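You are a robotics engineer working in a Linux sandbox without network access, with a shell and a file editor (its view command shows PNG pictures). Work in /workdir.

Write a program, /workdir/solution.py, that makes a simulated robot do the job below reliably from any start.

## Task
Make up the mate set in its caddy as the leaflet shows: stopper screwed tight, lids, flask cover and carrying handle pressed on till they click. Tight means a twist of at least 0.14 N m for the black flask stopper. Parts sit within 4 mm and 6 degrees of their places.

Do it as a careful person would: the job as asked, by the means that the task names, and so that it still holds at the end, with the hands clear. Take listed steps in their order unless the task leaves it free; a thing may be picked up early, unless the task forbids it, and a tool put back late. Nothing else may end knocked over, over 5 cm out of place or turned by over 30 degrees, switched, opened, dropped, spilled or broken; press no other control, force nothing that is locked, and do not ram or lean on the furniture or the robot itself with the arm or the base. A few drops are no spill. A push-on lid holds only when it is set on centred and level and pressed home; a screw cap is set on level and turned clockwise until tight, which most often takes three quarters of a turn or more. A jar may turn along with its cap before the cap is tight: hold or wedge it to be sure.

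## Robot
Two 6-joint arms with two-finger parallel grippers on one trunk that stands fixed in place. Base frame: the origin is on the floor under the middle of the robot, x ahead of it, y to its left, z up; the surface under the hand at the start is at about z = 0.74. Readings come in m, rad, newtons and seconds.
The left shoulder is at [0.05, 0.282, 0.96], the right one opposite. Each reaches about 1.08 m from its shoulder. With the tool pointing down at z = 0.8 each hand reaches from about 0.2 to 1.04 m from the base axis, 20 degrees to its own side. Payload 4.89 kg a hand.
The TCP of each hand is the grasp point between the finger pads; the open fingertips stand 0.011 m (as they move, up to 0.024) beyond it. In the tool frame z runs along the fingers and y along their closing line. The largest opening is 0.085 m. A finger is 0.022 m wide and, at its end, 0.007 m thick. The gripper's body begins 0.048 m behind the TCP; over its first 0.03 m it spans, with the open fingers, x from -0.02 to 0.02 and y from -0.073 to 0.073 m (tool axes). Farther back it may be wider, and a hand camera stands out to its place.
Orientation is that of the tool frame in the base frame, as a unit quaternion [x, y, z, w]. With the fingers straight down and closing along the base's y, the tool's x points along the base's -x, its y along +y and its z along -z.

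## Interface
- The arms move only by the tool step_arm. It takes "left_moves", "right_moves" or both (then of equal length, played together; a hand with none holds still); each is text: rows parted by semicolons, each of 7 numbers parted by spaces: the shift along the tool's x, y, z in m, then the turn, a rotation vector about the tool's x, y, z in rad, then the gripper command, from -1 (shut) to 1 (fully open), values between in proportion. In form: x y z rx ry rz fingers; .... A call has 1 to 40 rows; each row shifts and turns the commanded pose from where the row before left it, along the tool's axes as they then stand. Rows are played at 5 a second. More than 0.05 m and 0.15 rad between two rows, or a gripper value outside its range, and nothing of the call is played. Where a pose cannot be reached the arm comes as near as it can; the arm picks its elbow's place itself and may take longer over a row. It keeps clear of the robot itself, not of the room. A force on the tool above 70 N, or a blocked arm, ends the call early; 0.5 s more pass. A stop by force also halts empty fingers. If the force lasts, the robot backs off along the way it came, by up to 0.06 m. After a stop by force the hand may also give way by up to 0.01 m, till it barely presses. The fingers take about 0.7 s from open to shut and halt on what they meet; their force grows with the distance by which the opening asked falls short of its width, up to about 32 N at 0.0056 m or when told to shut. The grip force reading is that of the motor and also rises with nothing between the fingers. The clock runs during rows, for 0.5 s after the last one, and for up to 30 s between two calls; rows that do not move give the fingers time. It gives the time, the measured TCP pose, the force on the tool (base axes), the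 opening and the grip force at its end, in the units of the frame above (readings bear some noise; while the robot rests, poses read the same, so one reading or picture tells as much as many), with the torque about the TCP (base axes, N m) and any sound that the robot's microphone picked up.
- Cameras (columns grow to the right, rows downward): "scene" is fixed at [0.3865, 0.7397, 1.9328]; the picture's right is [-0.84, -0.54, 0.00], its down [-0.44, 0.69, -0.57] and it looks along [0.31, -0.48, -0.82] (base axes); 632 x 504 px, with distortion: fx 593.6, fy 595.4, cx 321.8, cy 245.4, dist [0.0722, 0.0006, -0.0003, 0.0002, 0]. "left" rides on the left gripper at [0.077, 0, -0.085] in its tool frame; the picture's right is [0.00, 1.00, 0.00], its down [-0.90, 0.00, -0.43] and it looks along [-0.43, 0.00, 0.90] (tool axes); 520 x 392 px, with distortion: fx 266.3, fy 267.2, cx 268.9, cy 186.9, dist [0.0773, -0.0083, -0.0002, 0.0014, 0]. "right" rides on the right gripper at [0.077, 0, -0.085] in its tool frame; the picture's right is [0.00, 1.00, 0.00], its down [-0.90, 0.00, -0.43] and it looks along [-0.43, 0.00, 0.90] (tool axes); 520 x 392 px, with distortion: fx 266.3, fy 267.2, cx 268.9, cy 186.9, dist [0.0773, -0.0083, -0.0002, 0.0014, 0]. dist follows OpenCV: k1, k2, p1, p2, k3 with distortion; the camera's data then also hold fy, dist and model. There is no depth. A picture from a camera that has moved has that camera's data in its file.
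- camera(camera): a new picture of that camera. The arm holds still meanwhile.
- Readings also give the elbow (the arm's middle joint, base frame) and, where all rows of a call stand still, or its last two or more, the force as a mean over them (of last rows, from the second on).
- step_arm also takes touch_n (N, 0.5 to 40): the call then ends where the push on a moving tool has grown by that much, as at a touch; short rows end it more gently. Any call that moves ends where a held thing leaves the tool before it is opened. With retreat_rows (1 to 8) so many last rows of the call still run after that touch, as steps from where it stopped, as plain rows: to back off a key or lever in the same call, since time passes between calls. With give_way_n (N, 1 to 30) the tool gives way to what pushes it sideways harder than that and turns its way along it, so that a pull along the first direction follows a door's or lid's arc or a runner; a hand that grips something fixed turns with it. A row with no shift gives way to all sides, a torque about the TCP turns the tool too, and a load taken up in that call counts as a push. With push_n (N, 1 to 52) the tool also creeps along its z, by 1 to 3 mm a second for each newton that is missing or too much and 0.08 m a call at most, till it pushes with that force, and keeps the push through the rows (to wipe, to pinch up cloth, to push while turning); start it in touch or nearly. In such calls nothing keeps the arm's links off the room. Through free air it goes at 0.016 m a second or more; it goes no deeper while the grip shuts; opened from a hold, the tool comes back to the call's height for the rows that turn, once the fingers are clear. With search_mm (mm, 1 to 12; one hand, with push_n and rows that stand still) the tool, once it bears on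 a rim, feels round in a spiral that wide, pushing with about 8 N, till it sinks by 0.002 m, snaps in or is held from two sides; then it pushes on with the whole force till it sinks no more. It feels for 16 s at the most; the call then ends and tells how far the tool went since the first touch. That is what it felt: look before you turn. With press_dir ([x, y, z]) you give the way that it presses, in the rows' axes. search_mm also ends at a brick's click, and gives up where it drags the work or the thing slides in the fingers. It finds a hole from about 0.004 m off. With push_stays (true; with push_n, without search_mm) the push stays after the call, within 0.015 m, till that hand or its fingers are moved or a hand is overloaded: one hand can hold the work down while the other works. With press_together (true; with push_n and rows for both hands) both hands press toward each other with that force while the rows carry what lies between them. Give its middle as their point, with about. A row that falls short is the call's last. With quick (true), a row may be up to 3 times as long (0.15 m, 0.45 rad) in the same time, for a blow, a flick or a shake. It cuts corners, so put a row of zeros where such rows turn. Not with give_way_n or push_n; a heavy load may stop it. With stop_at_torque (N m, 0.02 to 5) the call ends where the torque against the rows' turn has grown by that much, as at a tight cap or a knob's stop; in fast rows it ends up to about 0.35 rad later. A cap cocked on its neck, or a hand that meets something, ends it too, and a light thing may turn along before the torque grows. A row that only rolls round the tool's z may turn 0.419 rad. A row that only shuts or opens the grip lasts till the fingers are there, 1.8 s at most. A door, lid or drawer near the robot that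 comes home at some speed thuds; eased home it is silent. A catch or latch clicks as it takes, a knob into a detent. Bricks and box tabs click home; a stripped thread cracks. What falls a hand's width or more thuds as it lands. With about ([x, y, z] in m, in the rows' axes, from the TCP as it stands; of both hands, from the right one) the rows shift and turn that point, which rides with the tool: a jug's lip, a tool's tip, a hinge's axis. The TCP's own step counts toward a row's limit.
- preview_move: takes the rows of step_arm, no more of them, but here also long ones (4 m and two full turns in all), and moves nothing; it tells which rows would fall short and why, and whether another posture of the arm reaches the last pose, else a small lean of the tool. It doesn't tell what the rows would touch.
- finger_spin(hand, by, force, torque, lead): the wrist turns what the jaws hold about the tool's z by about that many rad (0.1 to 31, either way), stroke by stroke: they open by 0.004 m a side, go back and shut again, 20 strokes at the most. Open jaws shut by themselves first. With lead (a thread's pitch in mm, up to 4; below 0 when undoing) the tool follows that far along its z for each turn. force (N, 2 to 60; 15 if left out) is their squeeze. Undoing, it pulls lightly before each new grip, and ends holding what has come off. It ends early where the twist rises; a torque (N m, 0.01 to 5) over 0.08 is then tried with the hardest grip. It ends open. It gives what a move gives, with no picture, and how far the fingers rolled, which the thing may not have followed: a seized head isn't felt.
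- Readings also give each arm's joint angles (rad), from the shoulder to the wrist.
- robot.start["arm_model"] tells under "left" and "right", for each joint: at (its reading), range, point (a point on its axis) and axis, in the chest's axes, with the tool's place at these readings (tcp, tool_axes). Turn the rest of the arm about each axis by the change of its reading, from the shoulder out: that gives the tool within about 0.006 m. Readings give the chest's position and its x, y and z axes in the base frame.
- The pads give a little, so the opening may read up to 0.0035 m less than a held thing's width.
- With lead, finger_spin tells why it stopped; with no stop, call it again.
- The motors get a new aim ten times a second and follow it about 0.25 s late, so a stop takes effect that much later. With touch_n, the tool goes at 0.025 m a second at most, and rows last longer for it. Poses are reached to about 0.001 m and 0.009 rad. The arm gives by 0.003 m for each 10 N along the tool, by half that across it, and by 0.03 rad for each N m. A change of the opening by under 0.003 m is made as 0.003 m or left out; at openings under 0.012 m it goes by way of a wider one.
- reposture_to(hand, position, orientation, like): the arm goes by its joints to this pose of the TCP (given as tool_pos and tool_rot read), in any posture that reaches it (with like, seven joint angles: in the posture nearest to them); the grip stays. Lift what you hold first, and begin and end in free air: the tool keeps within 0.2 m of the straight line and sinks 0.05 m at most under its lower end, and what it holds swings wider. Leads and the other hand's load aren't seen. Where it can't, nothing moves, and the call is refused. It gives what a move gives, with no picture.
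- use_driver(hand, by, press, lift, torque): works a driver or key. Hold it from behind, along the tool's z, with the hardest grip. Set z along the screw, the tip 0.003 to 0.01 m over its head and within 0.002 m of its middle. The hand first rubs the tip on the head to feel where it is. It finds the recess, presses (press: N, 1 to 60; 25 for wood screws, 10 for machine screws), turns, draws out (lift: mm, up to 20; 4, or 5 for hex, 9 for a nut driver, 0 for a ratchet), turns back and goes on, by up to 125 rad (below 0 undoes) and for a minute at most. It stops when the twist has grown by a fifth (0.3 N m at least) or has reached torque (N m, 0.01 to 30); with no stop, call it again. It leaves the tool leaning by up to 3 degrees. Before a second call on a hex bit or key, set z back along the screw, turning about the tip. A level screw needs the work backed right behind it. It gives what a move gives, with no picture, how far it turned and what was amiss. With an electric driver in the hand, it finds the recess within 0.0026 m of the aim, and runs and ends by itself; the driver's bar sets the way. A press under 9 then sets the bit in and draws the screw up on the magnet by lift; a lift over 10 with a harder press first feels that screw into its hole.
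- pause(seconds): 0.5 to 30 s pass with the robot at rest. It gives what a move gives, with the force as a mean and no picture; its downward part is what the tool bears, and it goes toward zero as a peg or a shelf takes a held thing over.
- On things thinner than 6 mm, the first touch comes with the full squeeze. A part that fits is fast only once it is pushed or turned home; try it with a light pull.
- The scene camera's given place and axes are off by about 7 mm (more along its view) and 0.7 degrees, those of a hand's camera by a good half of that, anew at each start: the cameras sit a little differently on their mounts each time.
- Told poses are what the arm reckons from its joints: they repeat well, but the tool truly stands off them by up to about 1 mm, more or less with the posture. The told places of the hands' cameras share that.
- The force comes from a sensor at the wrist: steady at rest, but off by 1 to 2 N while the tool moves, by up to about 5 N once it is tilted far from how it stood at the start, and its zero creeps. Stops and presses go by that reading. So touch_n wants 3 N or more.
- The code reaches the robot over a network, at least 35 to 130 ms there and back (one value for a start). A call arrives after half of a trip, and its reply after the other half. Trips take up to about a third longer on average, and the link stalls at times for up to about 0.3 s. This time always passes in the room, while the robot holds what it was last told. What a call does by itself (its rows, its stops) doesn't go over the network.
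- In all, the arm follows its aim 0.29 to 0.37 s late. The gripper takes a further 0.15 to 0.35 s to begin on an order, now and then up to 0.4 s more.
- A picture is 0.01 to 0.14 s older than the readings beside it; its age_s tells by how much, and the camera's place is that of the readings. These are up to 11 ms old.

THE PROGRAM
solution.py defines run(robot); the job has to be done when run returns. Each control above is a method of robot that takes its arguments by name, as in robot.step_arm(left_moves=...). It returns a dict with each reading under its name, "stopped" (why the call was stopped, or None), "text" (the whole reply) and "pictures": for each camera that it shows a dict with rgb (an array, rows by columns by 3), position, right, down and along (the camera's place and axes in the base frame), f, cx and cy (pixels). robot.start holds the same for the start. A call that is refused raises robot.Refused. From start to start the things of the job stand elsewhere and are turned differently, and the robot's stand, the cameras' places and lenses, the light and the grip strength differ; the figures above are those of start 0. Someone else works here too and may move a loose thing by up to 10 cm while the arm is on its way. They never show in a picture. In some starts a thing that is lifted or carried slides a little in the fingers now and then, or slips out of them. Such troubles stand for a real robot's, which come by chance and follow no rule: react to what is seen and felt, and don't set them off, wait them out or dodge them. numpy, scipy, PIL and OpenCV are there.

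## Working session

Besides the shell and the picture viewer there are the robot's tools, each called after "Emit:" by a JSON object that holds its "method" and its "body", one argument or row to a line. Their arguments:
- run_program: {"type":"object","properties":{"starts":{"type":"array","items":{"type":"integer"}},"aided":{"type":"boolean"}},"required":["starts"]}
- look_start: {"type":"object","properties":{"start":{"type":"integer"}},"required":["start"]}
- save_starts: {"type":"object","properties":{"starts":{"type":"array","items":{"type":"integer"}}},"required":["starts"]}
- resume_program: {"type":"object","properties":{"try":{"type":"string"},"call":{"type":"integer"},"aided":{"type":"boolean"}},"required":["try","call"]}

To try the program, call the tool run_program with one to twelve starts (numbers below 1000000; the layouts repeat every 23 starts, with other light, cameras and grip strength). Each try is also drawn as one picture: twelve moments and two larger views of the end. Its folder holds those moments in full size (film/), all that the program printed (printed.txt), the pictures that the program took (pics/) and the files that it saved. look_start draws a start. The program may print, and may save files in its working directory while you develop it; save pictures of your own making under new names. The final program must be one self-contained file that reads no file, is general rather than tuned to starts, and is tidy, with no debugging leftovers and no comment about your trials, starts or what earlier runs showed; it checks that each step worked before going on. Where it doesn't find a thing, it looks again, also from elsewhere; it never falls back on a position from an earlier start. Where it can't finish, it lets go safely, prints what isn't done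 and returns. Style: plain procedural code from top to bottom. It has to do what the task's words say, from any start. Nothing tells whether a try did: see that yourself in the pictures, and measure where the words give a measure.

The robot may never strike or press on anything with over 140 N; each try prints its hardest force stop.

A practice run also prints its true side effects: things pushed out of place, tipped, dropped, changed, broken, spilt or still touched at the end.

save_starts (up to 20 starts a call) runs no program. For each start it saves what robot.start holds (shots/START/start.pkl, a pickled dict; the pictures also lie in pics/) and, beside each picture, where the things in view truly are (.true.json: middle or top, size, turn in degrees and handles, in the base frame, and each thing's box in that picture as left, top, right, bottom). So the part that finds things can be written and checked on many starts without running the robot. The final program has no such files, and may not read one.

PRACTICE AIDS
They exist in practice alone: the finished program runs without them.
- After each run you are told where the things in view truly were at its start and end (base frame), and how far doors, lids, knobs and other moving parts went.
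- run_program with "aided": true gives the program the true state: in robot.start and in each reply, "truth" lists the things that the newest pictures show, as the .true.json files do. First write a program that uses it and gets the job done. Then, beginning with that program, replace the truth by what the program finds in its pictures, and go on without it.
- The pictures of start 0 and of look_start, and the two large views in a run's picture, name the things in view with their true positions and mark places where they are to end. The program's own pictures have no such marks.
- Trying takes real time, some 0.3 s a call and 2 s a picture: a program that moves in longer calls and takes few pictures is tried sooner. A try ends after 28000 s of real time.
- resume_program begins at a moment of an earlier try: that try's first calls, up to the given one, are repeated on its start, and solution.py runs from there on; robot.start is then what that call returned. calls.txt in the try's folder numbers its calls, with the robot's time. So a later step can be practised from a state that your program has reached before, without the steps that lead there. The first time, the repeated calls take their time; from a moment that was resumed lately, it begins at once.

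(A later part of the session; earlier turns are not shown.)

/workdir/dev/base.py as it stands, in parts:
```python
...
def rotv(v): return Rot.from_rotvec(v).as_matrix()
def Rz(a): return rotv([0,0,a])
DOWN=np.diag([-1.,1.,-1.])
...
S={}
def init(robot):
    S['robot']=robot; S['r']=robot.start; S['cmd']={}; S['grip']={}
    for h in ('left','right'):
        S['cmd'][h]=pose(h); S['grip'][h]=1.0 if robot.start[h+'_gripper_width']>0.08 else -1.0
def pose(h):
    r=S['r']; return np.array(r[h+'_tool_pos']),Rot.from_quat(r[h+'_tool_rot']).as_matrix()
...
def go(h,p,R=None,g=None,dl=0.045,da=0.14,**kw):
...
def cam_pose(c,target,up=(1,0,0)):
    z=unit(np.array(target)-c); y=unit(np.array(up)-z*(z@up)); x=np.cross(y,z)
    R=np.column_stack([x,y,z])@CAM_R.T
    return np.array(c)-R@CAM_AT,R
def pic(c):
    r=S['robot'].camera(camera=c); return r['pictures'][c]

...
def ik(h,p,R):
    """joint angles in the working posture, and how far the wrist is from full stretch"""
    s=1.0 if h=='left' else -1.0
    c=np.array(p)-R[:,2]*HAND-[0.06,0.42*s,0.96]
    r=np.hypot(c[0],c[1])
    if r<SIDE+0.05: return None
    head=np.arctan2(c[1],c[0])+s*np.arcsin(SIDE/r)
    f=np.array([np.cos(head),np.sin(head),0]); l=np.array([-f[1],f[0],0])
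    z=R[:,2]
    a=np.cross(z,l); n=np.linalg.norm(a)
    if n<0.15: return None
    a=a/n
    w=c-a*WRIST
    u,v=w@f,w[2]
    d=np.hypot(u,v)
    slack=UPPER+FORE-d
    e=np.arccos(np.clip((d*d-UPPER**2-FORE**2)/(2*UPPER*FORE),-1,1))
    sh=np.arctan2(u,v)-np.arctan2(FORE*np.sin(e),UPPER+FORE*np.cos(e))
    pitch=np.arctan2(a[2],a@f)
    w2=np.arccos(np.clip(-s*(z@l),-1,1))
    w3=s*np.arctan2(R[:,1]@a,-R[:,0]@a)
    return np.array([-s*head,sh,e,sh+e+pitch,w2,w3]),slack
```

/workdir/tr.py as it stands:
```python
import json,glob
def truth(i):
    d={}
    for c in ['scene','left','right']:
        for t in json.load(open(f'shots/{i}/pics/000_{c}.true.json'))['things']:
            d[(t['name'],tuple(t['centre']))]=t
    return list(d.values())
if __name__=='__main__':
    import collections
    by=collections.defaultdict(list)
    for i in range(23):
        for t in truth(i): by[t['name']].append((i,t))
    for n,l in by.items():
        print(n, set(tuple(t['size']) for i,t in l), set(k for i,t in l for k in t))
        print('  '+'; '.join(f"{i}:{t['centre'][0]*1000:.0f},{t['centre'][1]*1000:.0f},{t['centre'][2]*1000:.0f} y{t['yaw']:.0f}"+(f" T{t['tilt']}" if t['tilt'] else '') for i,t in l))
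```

```bash
cd /workdir; sed -i 's/UPPER,FORE,SIDE,WRIST,HAND=.*/UPPER,FORE,SIDE,WRIST,HAND=0.425,0.392,0.134,0.1,0.242/; s/w3=s\*np.arctan2/w3=-s*np.arctan2/' dev/base.py
python3 - <<'E'
import sys; sys.path.insert(0,'/workdir/dev')
from base import *
s=pickle.load(open(f'/workdir/shots/0/start.pkl','rb'))
def fk(h,q):
    m=s['arm_model'][h]; p=np.array(m['tcp']); R=np.array(m['tool_axes']).T
    for j in range(6,-1,-1):
        G=rotv(np.array(m['axis'][j])*(q[j]-m['at'][j])); o=np.array(m['point'][j])
        p=o+G@(p-o); R=G@R
    return p+[0,0,0.96],R
for h in ('left','right'):
  for q in ([0.3,0.5,0,1.2,2.3,1.2,0.8],[-0.3,0.9,0,0.5,1.3,2.2,-2.8]):
    p,R=fk(h,q); print(q,ik(h,p,R))
n=np.array([-0.866,0,0.5]); up=np.array([0.5,0,0.866]); o=np.array([1.074,0,0.74])
for sv in (0.24,0.16,0.07):
  for y in (0.14,0.045):
    t=o+up*sv+[0,y,0]
    best=None
    for cx in np.arange(1.1,0.8,-0.01):
        for cz in np.arange(0.9,1.1,0.02):
            for cy in np.arange(0,0.3,0.03):
                c=np.array([cx,cy,cz])
                if (c-t)@n<0.13: continue
                for ul in ((-1,0,-1),(0,1,0),(0,-1,0),(1,0,1)):
                    p,R=cam_pose(c,t,ul)
                    r=ik('left',p,R)
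                    if r is None or r[1]<0.01 or abs(r[0][5])>3.0 or (p-o)@n<0.04 or p[2]<0.87: continue
                    d=np.linalg.norm(c-t); sc=d/np.sqrt((c-t)@n/d)
                    if best is None or sc<best[0]: best=(sc,c,ul,r)
    print(sv,y,best)
E
```

```text
[0.3, 0.5, 0, 1.2, 2.3, 1.2, 0.8] (array([0.29999155, 0.50004334, 1.19977547, 2.29982424, 1.19988595,
       0.79996689]), np.float64(0.14239172101965825))
[-0.3, 0.9, 0, 0.5, 1.3, 2.2, -2.8] (array([-0.29989672,  0.89985826,  0.50002236,  1.2999003 ,  2.1999416 ,
       -2.7999468 ]), np.float64(0.02535870620872105))
[0.3, 0.5, 0, 1.2, 2.3, 1.2, 0.8] (array([0.30018347, 0.50018586, 1.20007981, 2.30009731, 1.20010201,
       0.80014514]), np.float64(0.14246177445204278))
[-0.3, 0.9, 0, 0.5, 1.3, 2.2, -2.8] (array([-0.29994357,  0.90067297,  0.49917189,  1.29963421,  2.2000483 ,
       -2.79995652]), np.float64(0.025272966963126087))
0.24 0.14 (np.float64(0.20589894315293866), array([1.  , 0.12, 1.  ]), (0, 1, 0), (array([0.04896414, 1.43606742, 0.34588486, 3.09429145, 1.27328594,
       1.58408866]), np.float64(0.012167404845063068)))
0.24 0.045 (np.float64(0.2345299918250998), array([0.98, 0.03, 1.04]), (0, 1, 0), (array([0.15234723, 1.36604009, 0.33936355, 2.8884329 , 1.33156424,
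       1.63262013]), np.float64(0.011714018281255623)))
0.16 0.14 (np.float64(0.15904963532164307), array([1.01, 0.12, 0.94]), (0, 1, 0), (array([0.05231441, 1.49737767, 0.31628248, 2.98732333, 1.30198428,
       1.59208284]), np.float64(0.010178023990080498)))
0.16 0.045 (np.float64(0.19335200400769587), array([0.98, 0.03, 0.96]), (0, 1, 0), (array([0.15425369, 1.44525081, 0.36807718, 2.96592367, 1.34505763,
       1.63767135]), np.float64(0.013774267200529988)))
0.07 0.14 (np.float64(0.1939287496460556), array([0.95, 0.18, 0.9 ]), (1, 0, 1), (array([0.08720419, 1.34573709, 0.32043987, 2.23805911, 1.40735813,
       0.02670959]), np.float64(0.010446774242699353)))
0.07 0.045 (np.float64(0.21307531987612138), array([0.98, 0.03, 0.96]), (0, 1, 0), (array([0.14774932, 1.34138204, 0.41008342, 2.46987089, 1.2950041 ,
       1.68999836]), np.float64(0.01708589358342627)))
```

```bash
cd /workdir; python3 - <<'E'
import pickle,numpy as np,cv2
def f(i,uvs):
    s=pickle.load(open(f'/workdir/shots/{i}/start.pkl','rb'))
    p=s['pictures']['scene']
    K=np.array([[p['f'],0,p['cx']],[0,p['fy'],p['cy']],[0,0,1]])
    for u,v in uvs:
        x,y=cv2.undistortPoints(np.array([[[u,v]]],float),K,p['dist'])[0,0]
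        d=x*p['right']+y*p['down']+p['along']; print(i,p['position']+d*(0.74-p['position'][2])/d[2])
f(13,[(81,385),(195,216)]); f(5,[(1600-1264,663-504),(1713-1264,771-504)]); f(22,[(983-632,657-504),(1063-632,765-504)]); f(4,[(787-632,801-504),(906-632,683-504)])
E
cat dev/base.py > solution.py; cat >> solution.py <<'E'
def run(robot):
    init(robot)
    n=np.array([-0.866,0,0.5]); up=np.array([0.5,0,0.866]); o=np.array([1.074,0.1,0.74])
    go('right',[0.5,-0.45,1.08],DOWN)
    go('left',[0.7,0.2,1.08],DOWN)
    out=[]
    for sv,ys in ((0.25,(0.14,0.045,-0.045,-0.14)),(0.17,(-0.14,-0.045,0.045,0.14)),(0.08,(0.11,0,-0.11))):
        for y in ys:
            t=o+up*sv+[0,y,0]
            best=None
            for cx in np.arange(1.1,0.8,-0.01):
                for cz in np.arange(0.9,1.1,0.02):
                    for cy in np.arange(-0.06,0.3,0.03):
                        c=np.array([cx,cy,cz])
                        if (c-t)@n<0.12: continue
                        p,R=cam_pose(c,t,(0,1,0))
                        r=ik('left',p,R)
                        if r is None or r[1]<0.008 or (p-o)@n<0.04 or p[2]<0.87 or r[0][1]>1.42: continue
                        d=np.linalg.norm(c-t); sc=d/np.sqrt((c-t)@n/d)
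                        if best is None or sc<best[0]: best=(sc,p,R)
            go('left',best[1],best[2])
            out.append(pic('left'))
    pickle.dump(out,open('leaf.pkl','wb'))
E
```

```text
13 [1.07031028 0.4478488  0.74      ]
13 [1.09257797 0.02815441 0.74      ]
5 [1.08101177 0.37430098 0.74      ]
5 [ 1.05490458 -0.03490512  0.74      ]
22 [1.08395128 0.41652443 0.74      ]
22 [1.09520367 0.00200458 0.74      ]
4 [1.07925522 0.44247056 0.74      ]
4 [1.04372468 0.0324427  0.74      ]
```

Emit:
{"method": "run_program", "body": {
  "starts": [4]
}}

```text
start 4: the program ran to its end; ended at 28 s after 24 calls; force stops 0; side effects: none; picture: runs/004_start4/film.png
truly, at the start (base frame, m): mate caddy middle [0.824, 0.124, 0.768], turned 37.0 degrees; caddy divider middle [0.828, 0.378, 0.784], turned 0.0 degrees; caddy divider middle [0.873, 0.379, 0.784], turned 0.0 degrees; caddy divider middle [0.918, 0.379, 0.784], turned 0.0 degrees; slim blue flask middle [0.823, 0.509, 0.822], turned -33.0 degrees; small wooden mate middle [0.743, 0.375, 0.791], turned -90.0 degrees; steel mate straw middle [0.927, 0.474, 0.826], turned -90.0 degrees; straw brush middle [0.927, 0.534, 0.813], turned -90.0 degrees; green yerba tin middle [0.899, -0.078, 0.789], turned -5.0 degrees; white pourer middle [0.823, -0.161, 0.764], turned 53.0 degrees; red sugar tin middle [0.91, -0.19, 0.789], turned -90.0 degrees; white pourer middle [0.984, -0.146, 0.764], turned -179.0 degrees; black flask stopper middle [0.694, 0.461, 0.766], turned -121.0 degrees; steel flask cover middle [0.669, 0.547, 0.769], turned -62.0 degrees; green tin lid middle [0.744, -0.071, 0.769], turned -153.0 degrees; red tin lid middle [0.74, -0.19, 0.769], turned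 180.0 degrees
truly, at the end (base frame, m): mate caddy middle [0.824, 0.124, 0.768], turned 37.0 degrees; caddy divider middle [0.828, 0.378, 0.784], turned 0.0 degrees; caddy divider middle [0.873, 0.379, 0.784], turned 0.0 degrees; caddy divider middle [0.918, 0.379, 0.784], turned 0.0 degrees; slim blue flask middle [0.823, 0.509, 0.822], turned -33.0 degrees; small wooden mate middle [0.743, 0.375, 0.791], turned -90.0 degrees; steel mate straw middle [0.927, 0.474, 0.826], turned -90.0 degrees; straw brush middle [0.927, 0.534, 0.813], turned -90.0 degrees; green yerba tin middle [0.899, -0.078, 0.789], turned -5.0 degrees; white pourer middle [0.823, -0.161, 0.764], turned 53.0 degrees; red sugar tin middle [0.91, -0.19, 0.789], turned -90.0 degrees; black flask stopper middle [0.694, 0.461, 0.766], turned -121.0 degrees; steel flask cover middle [0.669, 0.547, 0.769], turned -62.0 degrees; green tin lid middle [0.744, -0.071, 0.769], turned -153.0 degrees; red tin lid middle [0.74, -0.19, 0.769], turned 180.0 degrees; carrying handle middle [0.83, -0.27, 0.858], turned 0.0 degrees
right go [ 0.5  -0.45  1.08] err [-0.1  0.   0. ] 0.005 [-0.379, -0.161, 0.0, 1.878, 1.717, 1.566, -0.377] t 2.5
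left go [0.7  0.2  1.08] err [-0.1 -0.2 -0.5] 0.000 [0.133, 0.417, 0.0, 1.222, 1.639, 1.571, 0.133] t 4.4
left go [1.1264 0.2606 0.9838] err [-0.2  0.   0.2] 0.010 [-0.051, 1.405, 0.0, 0.309, 2.913, 1.239, 1.546] t 8.1
left go [1.1061 0.166  0.9975] err [ 0.8  0.3 -0.5] 0.011 [0.052, 1.365, 0.0, 0.335, 2.868, 1.302, 1.599] t 9.8
left go [1.0833 0.0907 1.0006] err [-0.4  1.2  0.7] 0.004 [0.103, 1.377, 0.0, 0.34, 2.939, 1.204, 1.609] t 12.3
left go [ 1.0525 -0.0011  1.0174] err [-0.2 -0.2  0.6] 0.005 [0.213, 1.367, 0.0, 0.304, 2.88, 1.283, 1.653] t 14.0
left go [ 1.0478 -0.0016  0.9472] err [-0.5 -1.6 -0.3] 0.007 [0.213, 1.393, 0.0, 0.375, 2.883, 1.272, 1.682] t 16.4
left go [1.0782 0.0903 0.9291] err [-0.  -0.3  1.1] 0.003 [0.103, 1.408, 0.0, 0.393, 2.916, 1.19, 1.62] t 18.1
left go [1.1063 0.1689 0.9224] err [-0.4  0.6 -0.8] 0.004 [0.054, 1.41, 0.0, 0.319, 2.723, 1.319, 1.6] t 19.7
left go [1.118  0.2642 0.9103] err [-0.1 -0.2 -0. ] 0.006 [-0.042, 1.396, 0.0, 0.419, 2.862, 1.29, 1.552] t 21.4
left go [1.0744 0.2308 0.8728] err [ 0.4  0.5 -0.4] 0.008 [-0.012, 1.34, 0.0, 0.337, 2.241, 1.286, 1.562] t 23.2
left go [1.0651 0.1288 0.8739] err [-0.6 -0.9 -0.7] 0.009 [0.077, 1.368, 0.0, 0.342, 2.374, 1.232, 1.635] t 25.0
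left go [1.0408 0.0137 0.8714] err [0.2 2.  0.9] 0.004 [0.223, 1.384, 0.0, 0.438, 2.726, 1.395, 1.716] t 27.6
```

```bash
cd /workdir; python3 - <<'E'
import pickle,numpy as np,cv2
from PIL import Image
o=pickle.load(open('runs/004_start4/leaf.pkl','rb'))
ims=[np.rot90(p['rgb'],-1) for p in o]
ims.append(ims[0]*0)
Image.fromarray(np.vstack([np.hstack([ims[i] for i in (0,1,7,8)])])).save('v/a.png')
E
```

```text
(no output)
```

View /workdir/v/a.png

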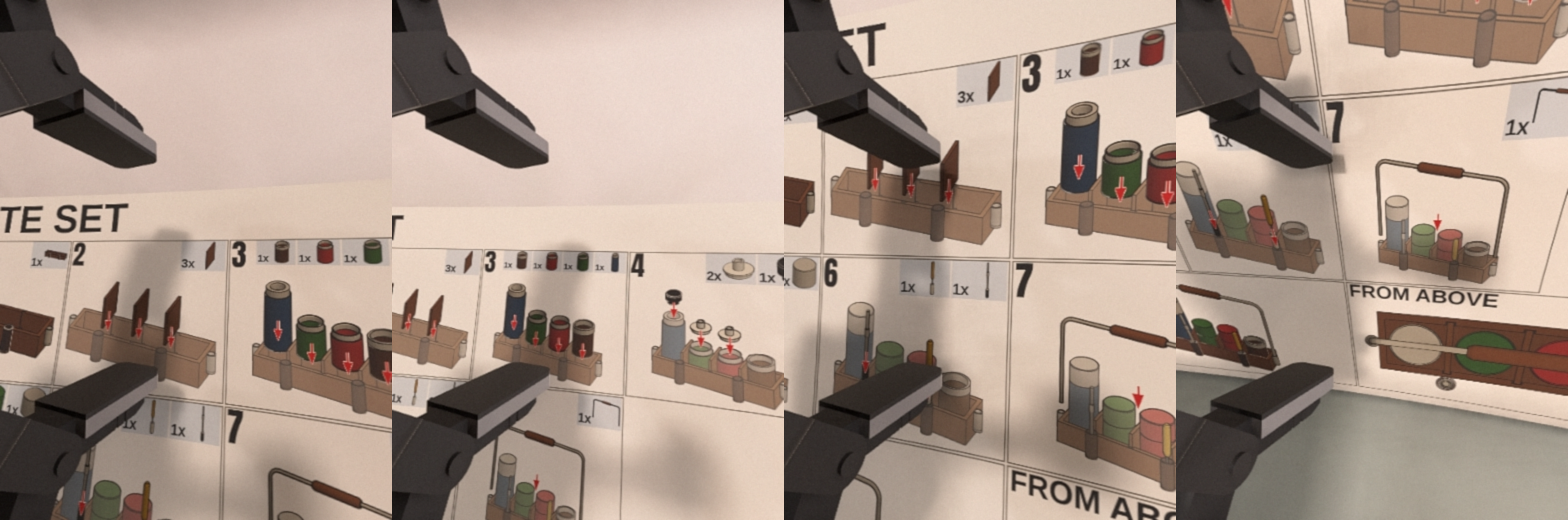

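```bash
cd /workdir; cat dev/base.py > solution.py; cat >> solution.py <<'E'
def run(robot):
    init(robot)
    G=Rz(-0.085)
    n=G@np.array([-0.866,0,0.5]); up=G@np.array([0.5,0,0.866]); o=np.array([1.062,0.237,0.74])
    go('right',[0.5,-0.45,1.08],DOWN)
    go('left',[0.7,0.2,1.08],DOWN)
    out=[]
    for sv,ys in ((0.215,(0.15,0.05,-0.05,-0.15)),(0.13,(-0.05,0.05,0.15)),(0.05,(0.12,-0.05,-0.12))):
        for y in ys:
            t=o+up*sv+G[:,1]*y
            best=None
            for cx in np.arange(1.1,0.8,-0.01):
                for cz in np.arange(0.9,1.1,0.02):
                    for cy in np.arange(0.0,0.45,0.03):
                        c=np.array([cx,cy,cz])
                        if (c-t)@n<0.11: continue
                        p,R=cam_pose(c,t,(0,1,0))
                        r=ik('left',p,R)
                        if r is None or r[1]<0.008 or (p-o)@n<0.035 or p[2]<0.87 or r[0][1]>1.42: continue
                        d=np.linalg.norm(c-t); sc=d/((c-t)@n/d)
                        if best is None or sc<best[0]: best=(sc,p,R)
            go('left',best[1],best[2])
            out.append(pic('left'))
    pickle.dump(out,open('leaf.pkl','wb'))
E
```

```text
(no output)
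```

Emit:
{"method": "run_program", "body": {
  "starts": [4]
}}

```text
start 4: the program ran to its end; ended at 26 s after 22 calls; force stops 0; side effects: none; picture: runs/005_start4/film.png
truly, at the start (base frame, m): mate caddy middle [0.824, 0.124, 0.768], turned 37.0 degrees; caddy divider middle [0.828, 0.378, 0.784], turned 0.0 degrees; caddy divider middle [0.873, 0.379, 0.784], turned 0.0 degrees; caddy divider middle [0.918, 0.379, 0.784], turned 0.0 degrees; slim blue flask middle [0.823, 0.509, 0.822], turned -33.0 degrees; small wooden mate middle [0.743, 0.375, 0.791], turned -90.0 degrees; steel mate straw middle [0.927, 0.474, 0.826], turned -90.0 degrees; straw brush middle [0.927, 0.534, 0.813], turned -90.0 degrees; green yerba tin middle [0.899, -0.078, 0.789], turned -5.0 degrees; white pourer middle [0.823, -0.161, 0.764], turned 53.0 degrees; red sugar tin middle [0.91, -0.19, 0.789], turned -90.0 degrees; white pourer middle [0.984, -0.146, 0.764], turned -179.0 degrees; black flask stopper middle [0.694, 0.461, 0.766], turned -121.0 degrees; steel flask cover middle [0.669, 0.547, 0.769], turned -62.0 degrees; green tin lid middle [0.744, -0.071, 0.769], turned -153.0 degrees; red tin lid middle [0.74, -0.19, 0.769], turned 180.0 degrees
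truly, at the end (base frame, m): mate caddy middle [0.824, 0.124, 0.768], turned 37.0 degrees; caddy divider middle [0.828, 0.378, 0.784], turned 0.0 degrees; caddy divider middle [0.873, 0.379, 0.784], turned 0.0 degrees; caddy divider middle [0.918, 0.379, 0.784], turned 0.0 degrees; slim blue flask middle [0.791, 0.622, 0.773], turned 24.0 degrees; small wooden mate middle [0.743, 0.375, 0.791], turned -90.0 degrees; steel mate straw middle [0.927, 0.474, 0.826], turned -90.0 degrees; straw brush middle [0.927, 0.534, 0.813], turned -90.0 degrees; green yerba tin middle [0.899, -0.078, 0.789], turned -5.0 degrees; white pourer middle [0.823, -0.161, 0.764], turned 53.0 degrees; red sugar tin middle [0.91, -0.19, 0.789], turned -90.0 degrees; white pourer middle [0.984, -0.146, 0.764], turned -179.0 degrees; black flask stopper middle [0.694, 0.461, 0.766], turned -121.0 degrees; steel flask cover middle [0.669, 0.547, 0.769], turned -62.0 degrees; green tin lid middle [0.744, -0.071, 0.769], turned -153.0 degrees; red tin lid middle [0.74, -0.19, 0.769], turned 180.0 degrees
right go [ 0.5  -0.45  1.08] err [-0.7  0.3  0.1] 0.005 [-0.379, -0.162, 0.0, 1.88, 1.717, 1.567, -0.377] t 2.5
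left go [0.7  0.2  1.08] err [-0.5 -0.4 -0.3] 0.000 [0.133, 0.417, 0.0, 1.222, 1.639, 1.571, 0.133] t 4.4
left go [1.1328 0.3943 0.9536] err [0.2 0.7 1.3] 0.007 [-0.168, 1.365, 0.0, 0.361, 2.763, 1.285, 1.487] t 8.3
left go [1.1264 0.2984 0.9522] err [ 0.4  0.1 -1.8] 0.011 [-0.07, 1.37, 0.0, 0.375, 2.812, 1.314, 1.534] t 10.1
left go [1.1114 0.2012 0.9534] err [-0.3  0.7 -0.3] 0.004 [0.023, 1.37, 0.0, 0.391, 2.861, 1.318, 1.583] t 12.0
left go [1.0909 0.1039 0.9655] err [-0.2 -0.3  0. ] 0.003 [0.119, 1.386, 0.0, 0.293, 2.726, 1.33, 1.637] t 13.9
left go [1.0964 0.2143 0.8729] err [0.5 0.  1.2] 0.003 [-0.035, 1.398, 0.0, 0.438, 2.737, 1.11, 1.546] t 15.9
left go [1.1039 0.3117 0.8739] err [ 0.1 -0.1 -0.9] 0.006 [-0.129, 1.361, 0.0, 0.494, 2.716, 1.105, 1.477] t 17.8
left go [1.1111 0.4089 0.8753] err [-0.2  0.   0.9] 0.006 [-0.223, 1.367, 0.0, 0.464, 2.669, 1.1, 1.414] t 19.8
left go [1.0346 0.3902 0.8702] err [ 0.6 -0.5 -0.4] 0.008 [-0.25, 1.145, 0.0, 0.787, 2.431, 0.972, 1.332] t 21.7
left go [1.0222 0.2156 0.8704] err [-0.4  0.4 -0.1] 0.004 [-0.035, 1.131, 0.0, 0.817, 2.538, 1.127, 1.536] t 23.9
left go [1.0144 0.1506 0.8702] err [-0.4 -0.5 -0.1] 0.003 [0.033, 1.152, 0.0, 0.799, 2.585, 1.127, 1.599] t 25.5
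```

```bash
cd /workdir; python3 - <<'E'
import pickle,numpy as np,cv2,glob
from PIL import Image
o=pickle.load(open(sorted(glob.glob('runs/*/leaf.pkl'))[-1],'rb'))
ims=[cv2.resize(np.ascontiguousarray(np.rot90(p['rgb'],-1)[140:400,70:330]),None,fx=2,fy=2,interpolation=cv2.INTER_CUBIC) for p in o]
Image.fromarray(np.vstack([np.hstack(ims[:4]),np.hstack([ims[6],ims[5],ims[4],ims[4]*0]),np.hstack(ims[7:]+[ims[0]*0])])).save('v/a.png')
E
```

```text
(no output)
```

View /workdir/v/a.png

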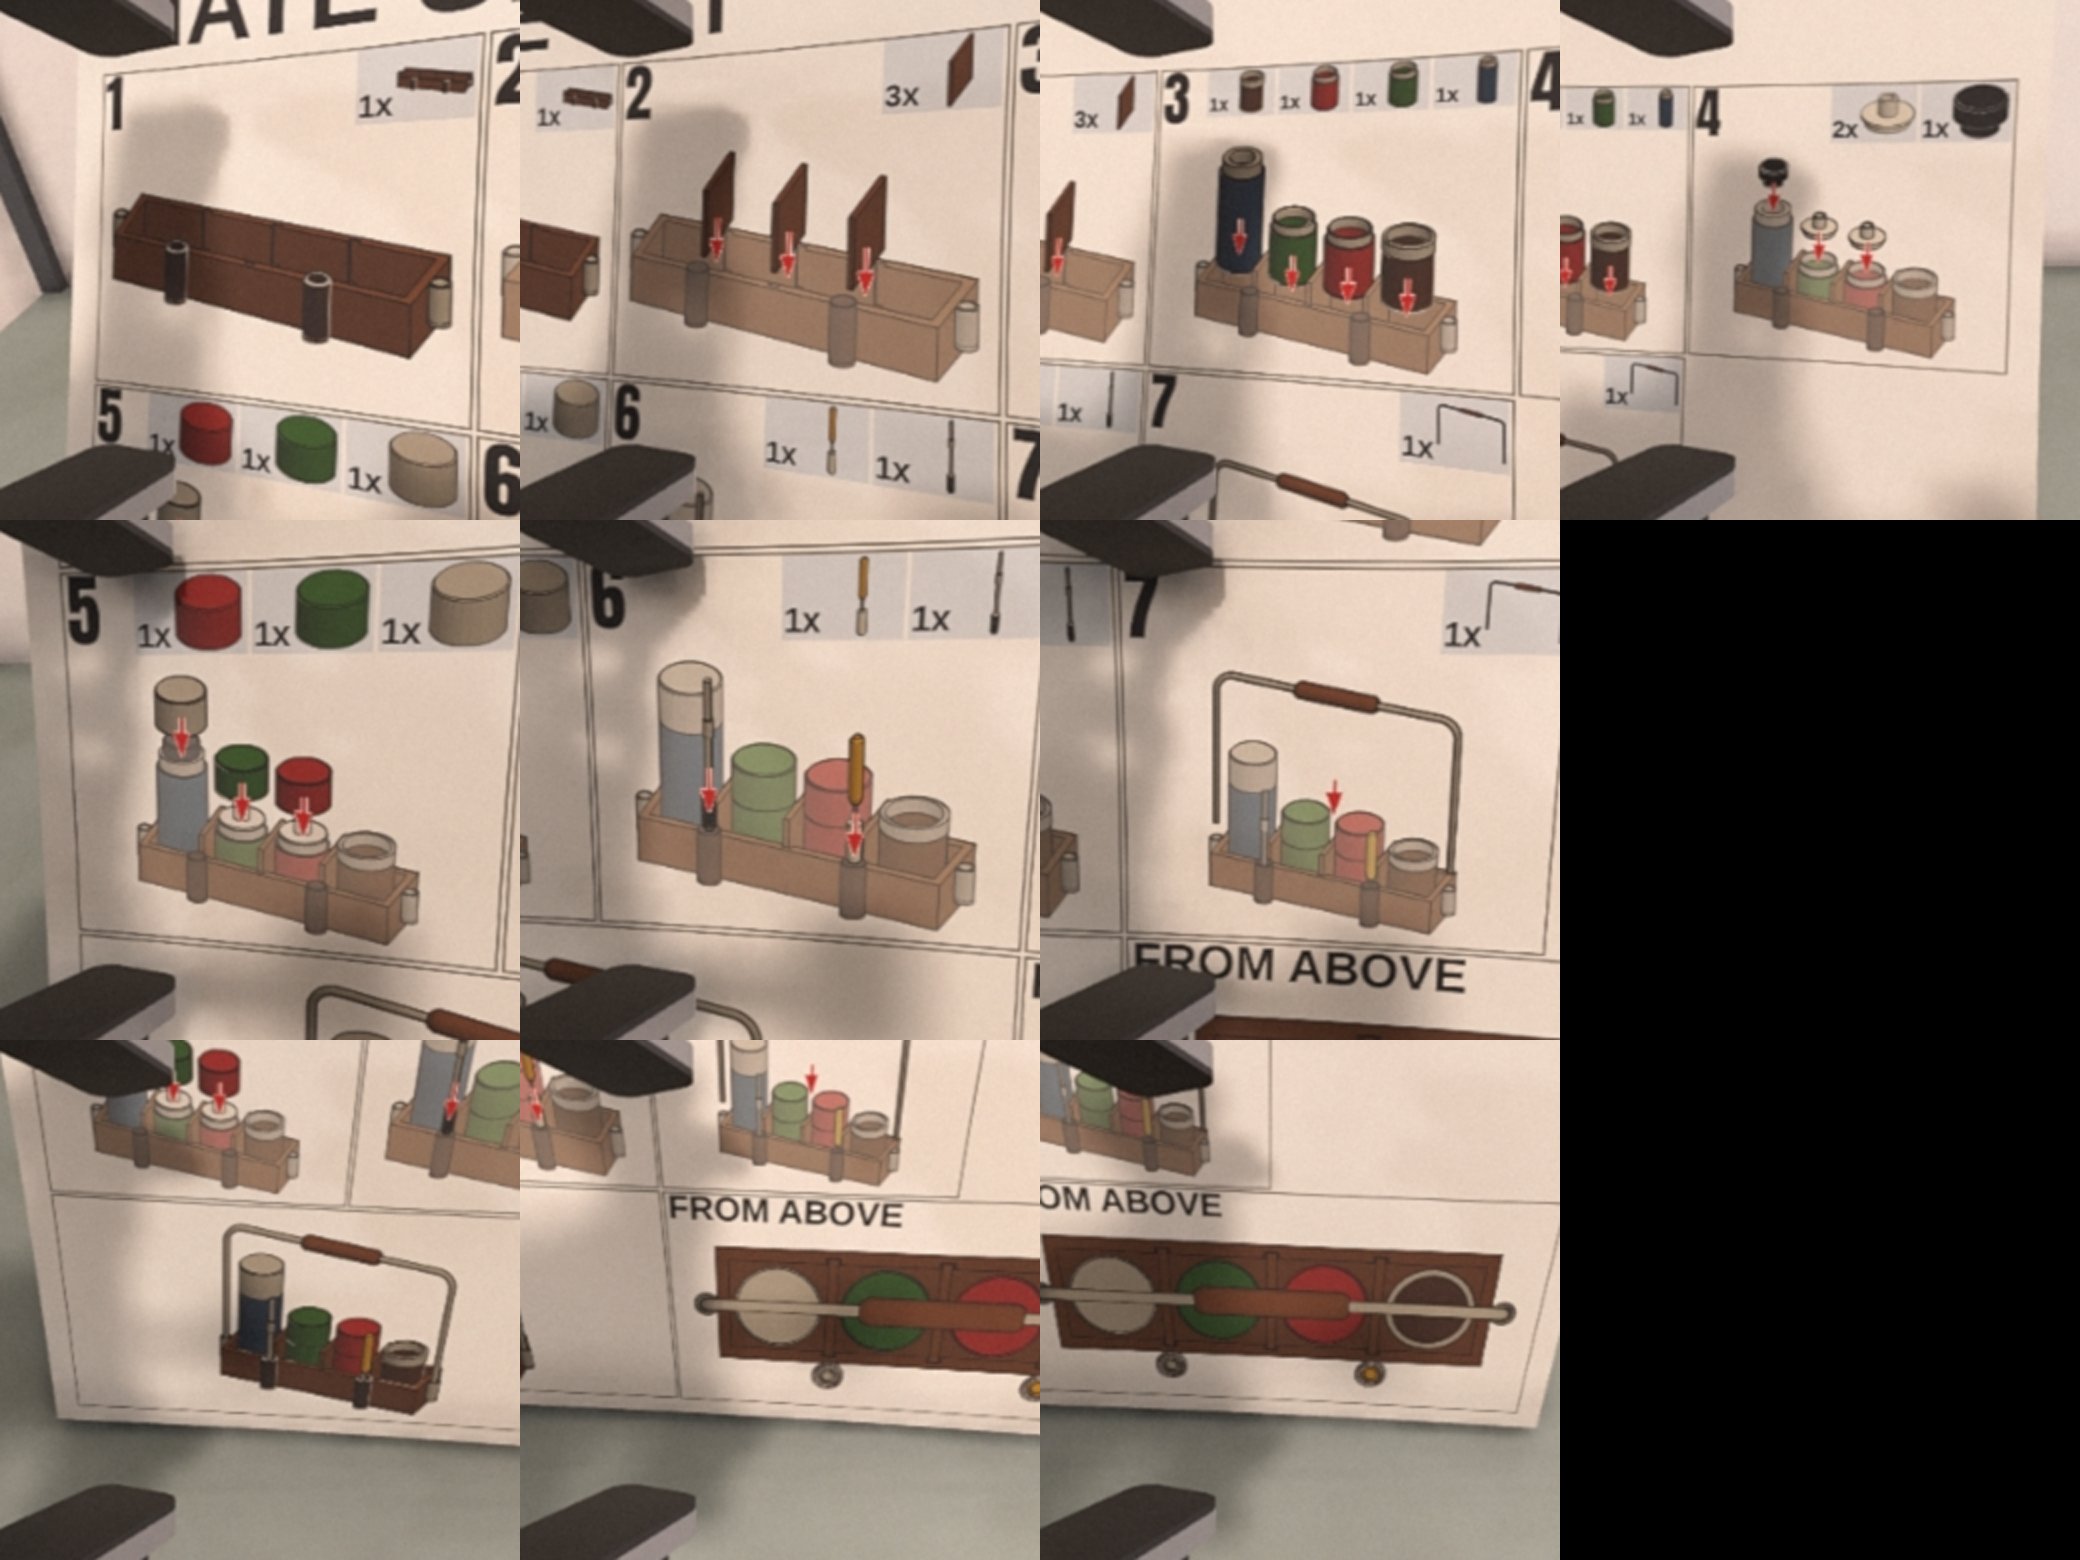

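```bash
cd /workdir
cat dev/base.py > solution.py; cat >> solution.py <<'E'
def look(h,t,d,yaw,tilt,out,tag):
    # camera at distance d from t; yaw = heading of view, tilt = from vertical
    t=np.array(t,float)
    f=np.array([np.cos(yaw),np.sin(yaw),0]); z=f*np.sin(tilt)+np.array([0,0,-np.cos(tilt)])
    p,R=cam_pose(t-z*d,t,f)
    r=ik(h,p,R)
    if r is None or r[1]<0.005: print('skip',tag); return
    p0,R0=pose(h)
    if np.linalg.norm(p0-p)>0.03:
        go(h,[p0[0]*0.9+0.06,p0[1],max(p0[2],0.97)],R0); go(h,[p[0]*0.9+0.06,p[1],max(p[2],0.97)],R)
    go(h,p,R); robot=S['robot']; robot.pause(seconds=0.5)
    q=pic(h); q['tool']=pose(h); q['tag']=tag; q['hand']=h; out.append(q)
def run(robot):
    init(robot); out=[]
    go('left',[0.5,0.5,1.08],DOWN)
    D=np.radians
    c=[0.822,-0.066,0.77]
    for yaw,tilt,d in ((0,20,0.25),(60,20,0.25),(-60,25,0.25),(100,10,0.25),(90,40,0.22),(0,35,0.2)):
        look('right',c,d,D(yaw),D(tilt),out,'caddy')
    for x,yaw,tilt in ((0.68,0,10),(0.75,0,10),(0.75,80,15),(0.85,80,15),(0.9,0,35)):
        look('right',[x,-0.066,0.796],0.135,D(yaw),D(tilt),out,'caddyc')
    for t,yaw,tilt,d in (([0.892,-0.348,0.82],-20,25,0.16),([0.852,-0.252,0.77],0,25,0.14),([0.729,-0.314,0.78],0,25,0.15)):
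        look('right',t,d,D(yaw),D(tilt),out,'parts')
    go('right',[0.7,-0.3,1.08],DOWN); go('right',[0.5,-0.5,1.08],DOWN)
    for t,yaw,tilt,d in (([0.854,0.27,0.89],0,20,0.15),([0.735,0.137,0.82],0,20,0.14),([0.761,0.321,0.77],-30,25,0.14),([0.671,0.347,0.78],0,25,0.15),([0.875,0.18,0.8],30,30,0.2),([0.93,0.32,0.85],-40,35,0.2)):
        look('left',t,d,D(yaw),D(tilt),out,'parts')
    out.append(pic('scene'))
    pickle.dump(out,open('views.pkl','wb'))
E
```

```text
(no output)
```

Emit:
{"method": "run_program", "body": {
  "starts": [16]
}}

```text
start 16: the program ran to its end; ended at 121 s after 100 calls; force stops 0; side effects: none; picture: runs/006_start16/film.png
truly, at the start (base frame, m): mate caddy middle [0.822, -0.066, 0.768], turned -4.0 degrees; caddy divider middle [0.83, 0.18, 0.784], turned 0.0 degrees; caddy divider middle [0.875, 0.18, 0.784], turned 0.0 degrees; caddy divider middle [0.92, 0.18, 0.784], turned 0.0 degrees; slim blue flask middle [0.854, 0.27, 0.822], turned 21.0 degrees; small wooden mate middle [0.735, 0.137, 0.791], turned -104.0 degrees; steel mate straw middle [0.93, 0.275, 0.826], turned -90.0 degrees; straw brush middle [0.93, 0.335, 0.813], turned -90.0 degrees; green yerba tin middle [0.892, -0.348, 0.789], turned 87.0 degrees; white pourer middle [0.852, -0.252, 0.764], turned -161.0 degrees; red sugar tin middle [1.01, -0.27, 0.784], turned -169.0 degrees; white pourer middle [0.825, -0.39, 0.764], turned -90.0 degrees; black flask stopper middle [0.761, 0.321, 0.765], turned -15.0 degrees; steel flask cover middle [0.671, 0.347, 0.769], turned -45.0 degrees; green tin lid middle [0.729, -0.314, 0.769], turned -78.0 degrees; red tin lid middle [0.74, -0.39, 0.769], turned 180.0 degrees
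truly, at the end (base frame, m): mate caddy middle [0.822, -0.066, 0.768], turned -4.0 degrees; caddy divider middle [0.83, 0.18, 0.784], turned 0.0 degrees; caddy divider middle [0.875, 0.18, 0.784], turned 0.0 degrees; caddy divider middle [0.92, 0.18, 0.784], turned 0.0 degrees; slim blue flask middle [0.854, 0.27, 0.822], turned 21.0 degrees; small wooden mate middle [0.735, 0.137, 0.791], turned -104.0 degrees; steel mate straw middle [0.93, 0.275, 0.826], turned -90.0 degrees; straw brush middle [0.93, 0.335, 0.813], turned -90.0 degrees; green yerba tin middle [0.892, -0.348, 0.789], turned 87.0 degrees; white pourer middle [0.852, -0.252, 0.764], turned -161.0 degrees; red sugar tin middle [1.01, -0.27, 0.784], turned -169.0 degrees; white pourer middle [0.825, -0.39, 0.764], turned -90.0 degrees; black flask stopper middle [0.761, 0.321, 0.765], turned -15.0 degrees; steel flask cover middle [0.671, 0.347, 0.769], turned -45.0 degrees; green tin lid middle [0.729, -0.314, 0.769], turned -78.0 degrees; red tin lid middle [0.74, -0.39, 0.769], turned 180.0 degrees
o [ 0.7278 -0.314   0.97  ] err [-0.2  0.1 -0.3] 0.004 [-0.042, 0.469, 0.0, 1.429, 1.895, 1.571, -0.042] t 79.5
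right go [ 0.7419 -0.314   0.8304] err [-0.8  0.7  0.6] 0.003 [-0.04, 0.649, 0.0, 1.531, 2.173, 1.573, -0.04] t 81.0
right go [ 0.7  -0.3   1.08] err [ 0.4 -1.3 -0.1] 0.004 [-0.024, 0.353, 0.0, 1.312, 1.667, 1.567, -0.026] t 84.0
right go [ 0.5  -0.5   1.08] err [0.7 0.  0.9] 0.003 [-0.483, -0.141, 0.0, 1.859, 1.716, 1.571, -0.485] t 86.2
left go [0.5102 0.4998 1.0801] err [-0.4 -0.2  0.4] 0.002 [-0.473, -0.119, 0.0, 1.841, 1.723, 1.573, -0.473] t 87.1
left go [0.8442 0.27   0.97  ] err [0.7 0.4 0.8] 0.007 [0.019, 0.846, 0.0, 0.778, 1.534, 1.569, 0.021] t 90.7
left go [0.8713 0.27   0.939 ] err [-0.6  0.2 -0.9] 0.009 [0.019, 0.956, 0.0, 0.654, 1.506, 1.569, 0.021] t 91.7
left go [0.8436 0.2702 0.97  ] err [ 0.3 -0.4  0.2] 0.002 [0.019, 0.852, 0.0, 0.766, 1.518, 1.569, 0.021] t 93.7
left go [0.7401 0.137  0.97  ] err [-0.8  0.9  0.5] 0.009 [0.204, 0.656, 0.0, 1.11, 1.681, 1.555, 0.197] t 95.3
left go [0.7557 0.137  0.8596] err [-0.6 -0.4 -0.6] 0.007 [0.201, 0.785, 0.0, 1.182, 1.868, 1.55, 0.201] t 96.7
left go [0.7396 0.1366 0.97  ] err [-0.2  0.1  0. ] 0.002 [0.206, 0.665, 0.0, 1.096, 1.662, 1.55, 0.206] t 100.0
left go [0.7583 0.3124 0.97  ] err [ 0.6  0.2 -0.4] 0.008 [-0.038, 0.545, 0.0, 1.312, 1.848, 1.569, -0.562] t 101.5
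left go [0.7759 0.3124 0.8113] err [1.  0.1 0.3] 0.005 [-0.035, 0.745, 0.0, 1.415, 2.157, 1.578, -0.559] t 103.0
left go [0.7592 0.3125 0.97  ] err [-0.6  0.  -0.7] 0.000 [-0.035, 0.543, 0.0, 1.319, 1.857, 1.578, -0.559] t 105.6
left go [0.6756 0.347  0.97  ] err [-0.5  0.8  0.5] 0.002 [-0.101, 0.344, 0.0, 1.611, 1.948, 1.573, -0.101] t 107.2
left go [0.6839 0.347  0.8304] err [ 0.3 -0.4 -0.1] 0.002 [-0.098, 0.534, 0.0, 1.738, 2.264, 1.571, -0.098] t 108.7
left go [0.6758 0.3466 0.97  ] err [0.3 0.6 0.4] 0.000 [-0.099, 0.346, 0.0, 1.611, 1.951, 1.571, -0.099] t 111.3
left go [0.8346 0.1718 0.97  ] err [-0.1 -1.  -1. ] 0.003 [0.161, 0.791, 0.0, 0.92, 1.768, 1.62, 0.682] t 113.2
left go [0.8607 0.1718 0.8946] err [-0.  -0.1  0. ] 0.003 [0.154, 0.904, 0.0, 0.906, 1.869, 1.618, 0.675] t 114.3
left go [0.8346 0.1717 0.97  ] err [-0.6 -0.1  0.2] 0.003 [0.159, 0.785, 0.0, 0.927, 1.775, 1.618, 0.679] t 116.6
left go [0.88   0.3359 0.97  ] err [0.8 0.2 0.7] 0.005 [-0.096, 0.768, 0.0, 0.976, 1.862, 1.454, -0.791] t 119.1
left go [0.9111 0.3359 0.9428] err [ 0.3 -0.8  0.2] 0.005 [-0.091, 0.873, 0.0, 0.859, 1.85, 1.456, -0.785] t 120.0
```

```bash
cd /workdir; cat > dev/mos.py <<'E'
import numpy as np,cv2
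from PIL import Image
def mosaic(ims,cols,path,scale=1,label=True):
    ims=[cv2.resize(np.ascontiguousarray(a),None,fx=scale,fy=scale,interpolation=cv2.INTER_CUBIC if scale>=1 else cv2.INTER_AREA) for a in ims]
    H=max(a.shape[0] for a in ims); W=max(a.shape[1] for a in ims)
    rows=(len(ims)+cols-1)//cols; out=np.zeros((H*rows,W*cols,3),np.uint8)
    for i,a in enumerate(ims):
        if a.ndim==2: a=np.dstack([a]*3)
        if label: cv2.putText(a,str(i if label is True else label[i]),(4,16),0,0.55,(255,255,0),2)
        out[i//cols*H:i//cols*H+a.shape[0],i%cols*W:i%cols*W+a.shape[1]]=a
    Image.fromarray(out).save(path)
E
python3 - <<'E'
import sys; sys.path.insert(0,'dev')
from mos import *
import pickle,glob
o=pickle.load(open(sorted(glob.glob('runs/*/views.pkl'))[-1],'rb'))
print([p.get('tag') for p in o])
mosaic([p['rgb'] for p in o[:-1]][:12],4,'v/a.png')
mosaic([p['rgb'] for p in o[:-1]][12:],4,'v/b.png')
E
```

```text
['caddy', 'caddy', 'caddy', 'caddy', 'caddy', 'caddy', 'caddyc', 'caddyc', 'caddyc', 'caddyc', 'caddyc', 'parts', 'parts', 'parts', 'parts', 'parts', 'parts', 'parts', 'parts', 'parts', None]
```

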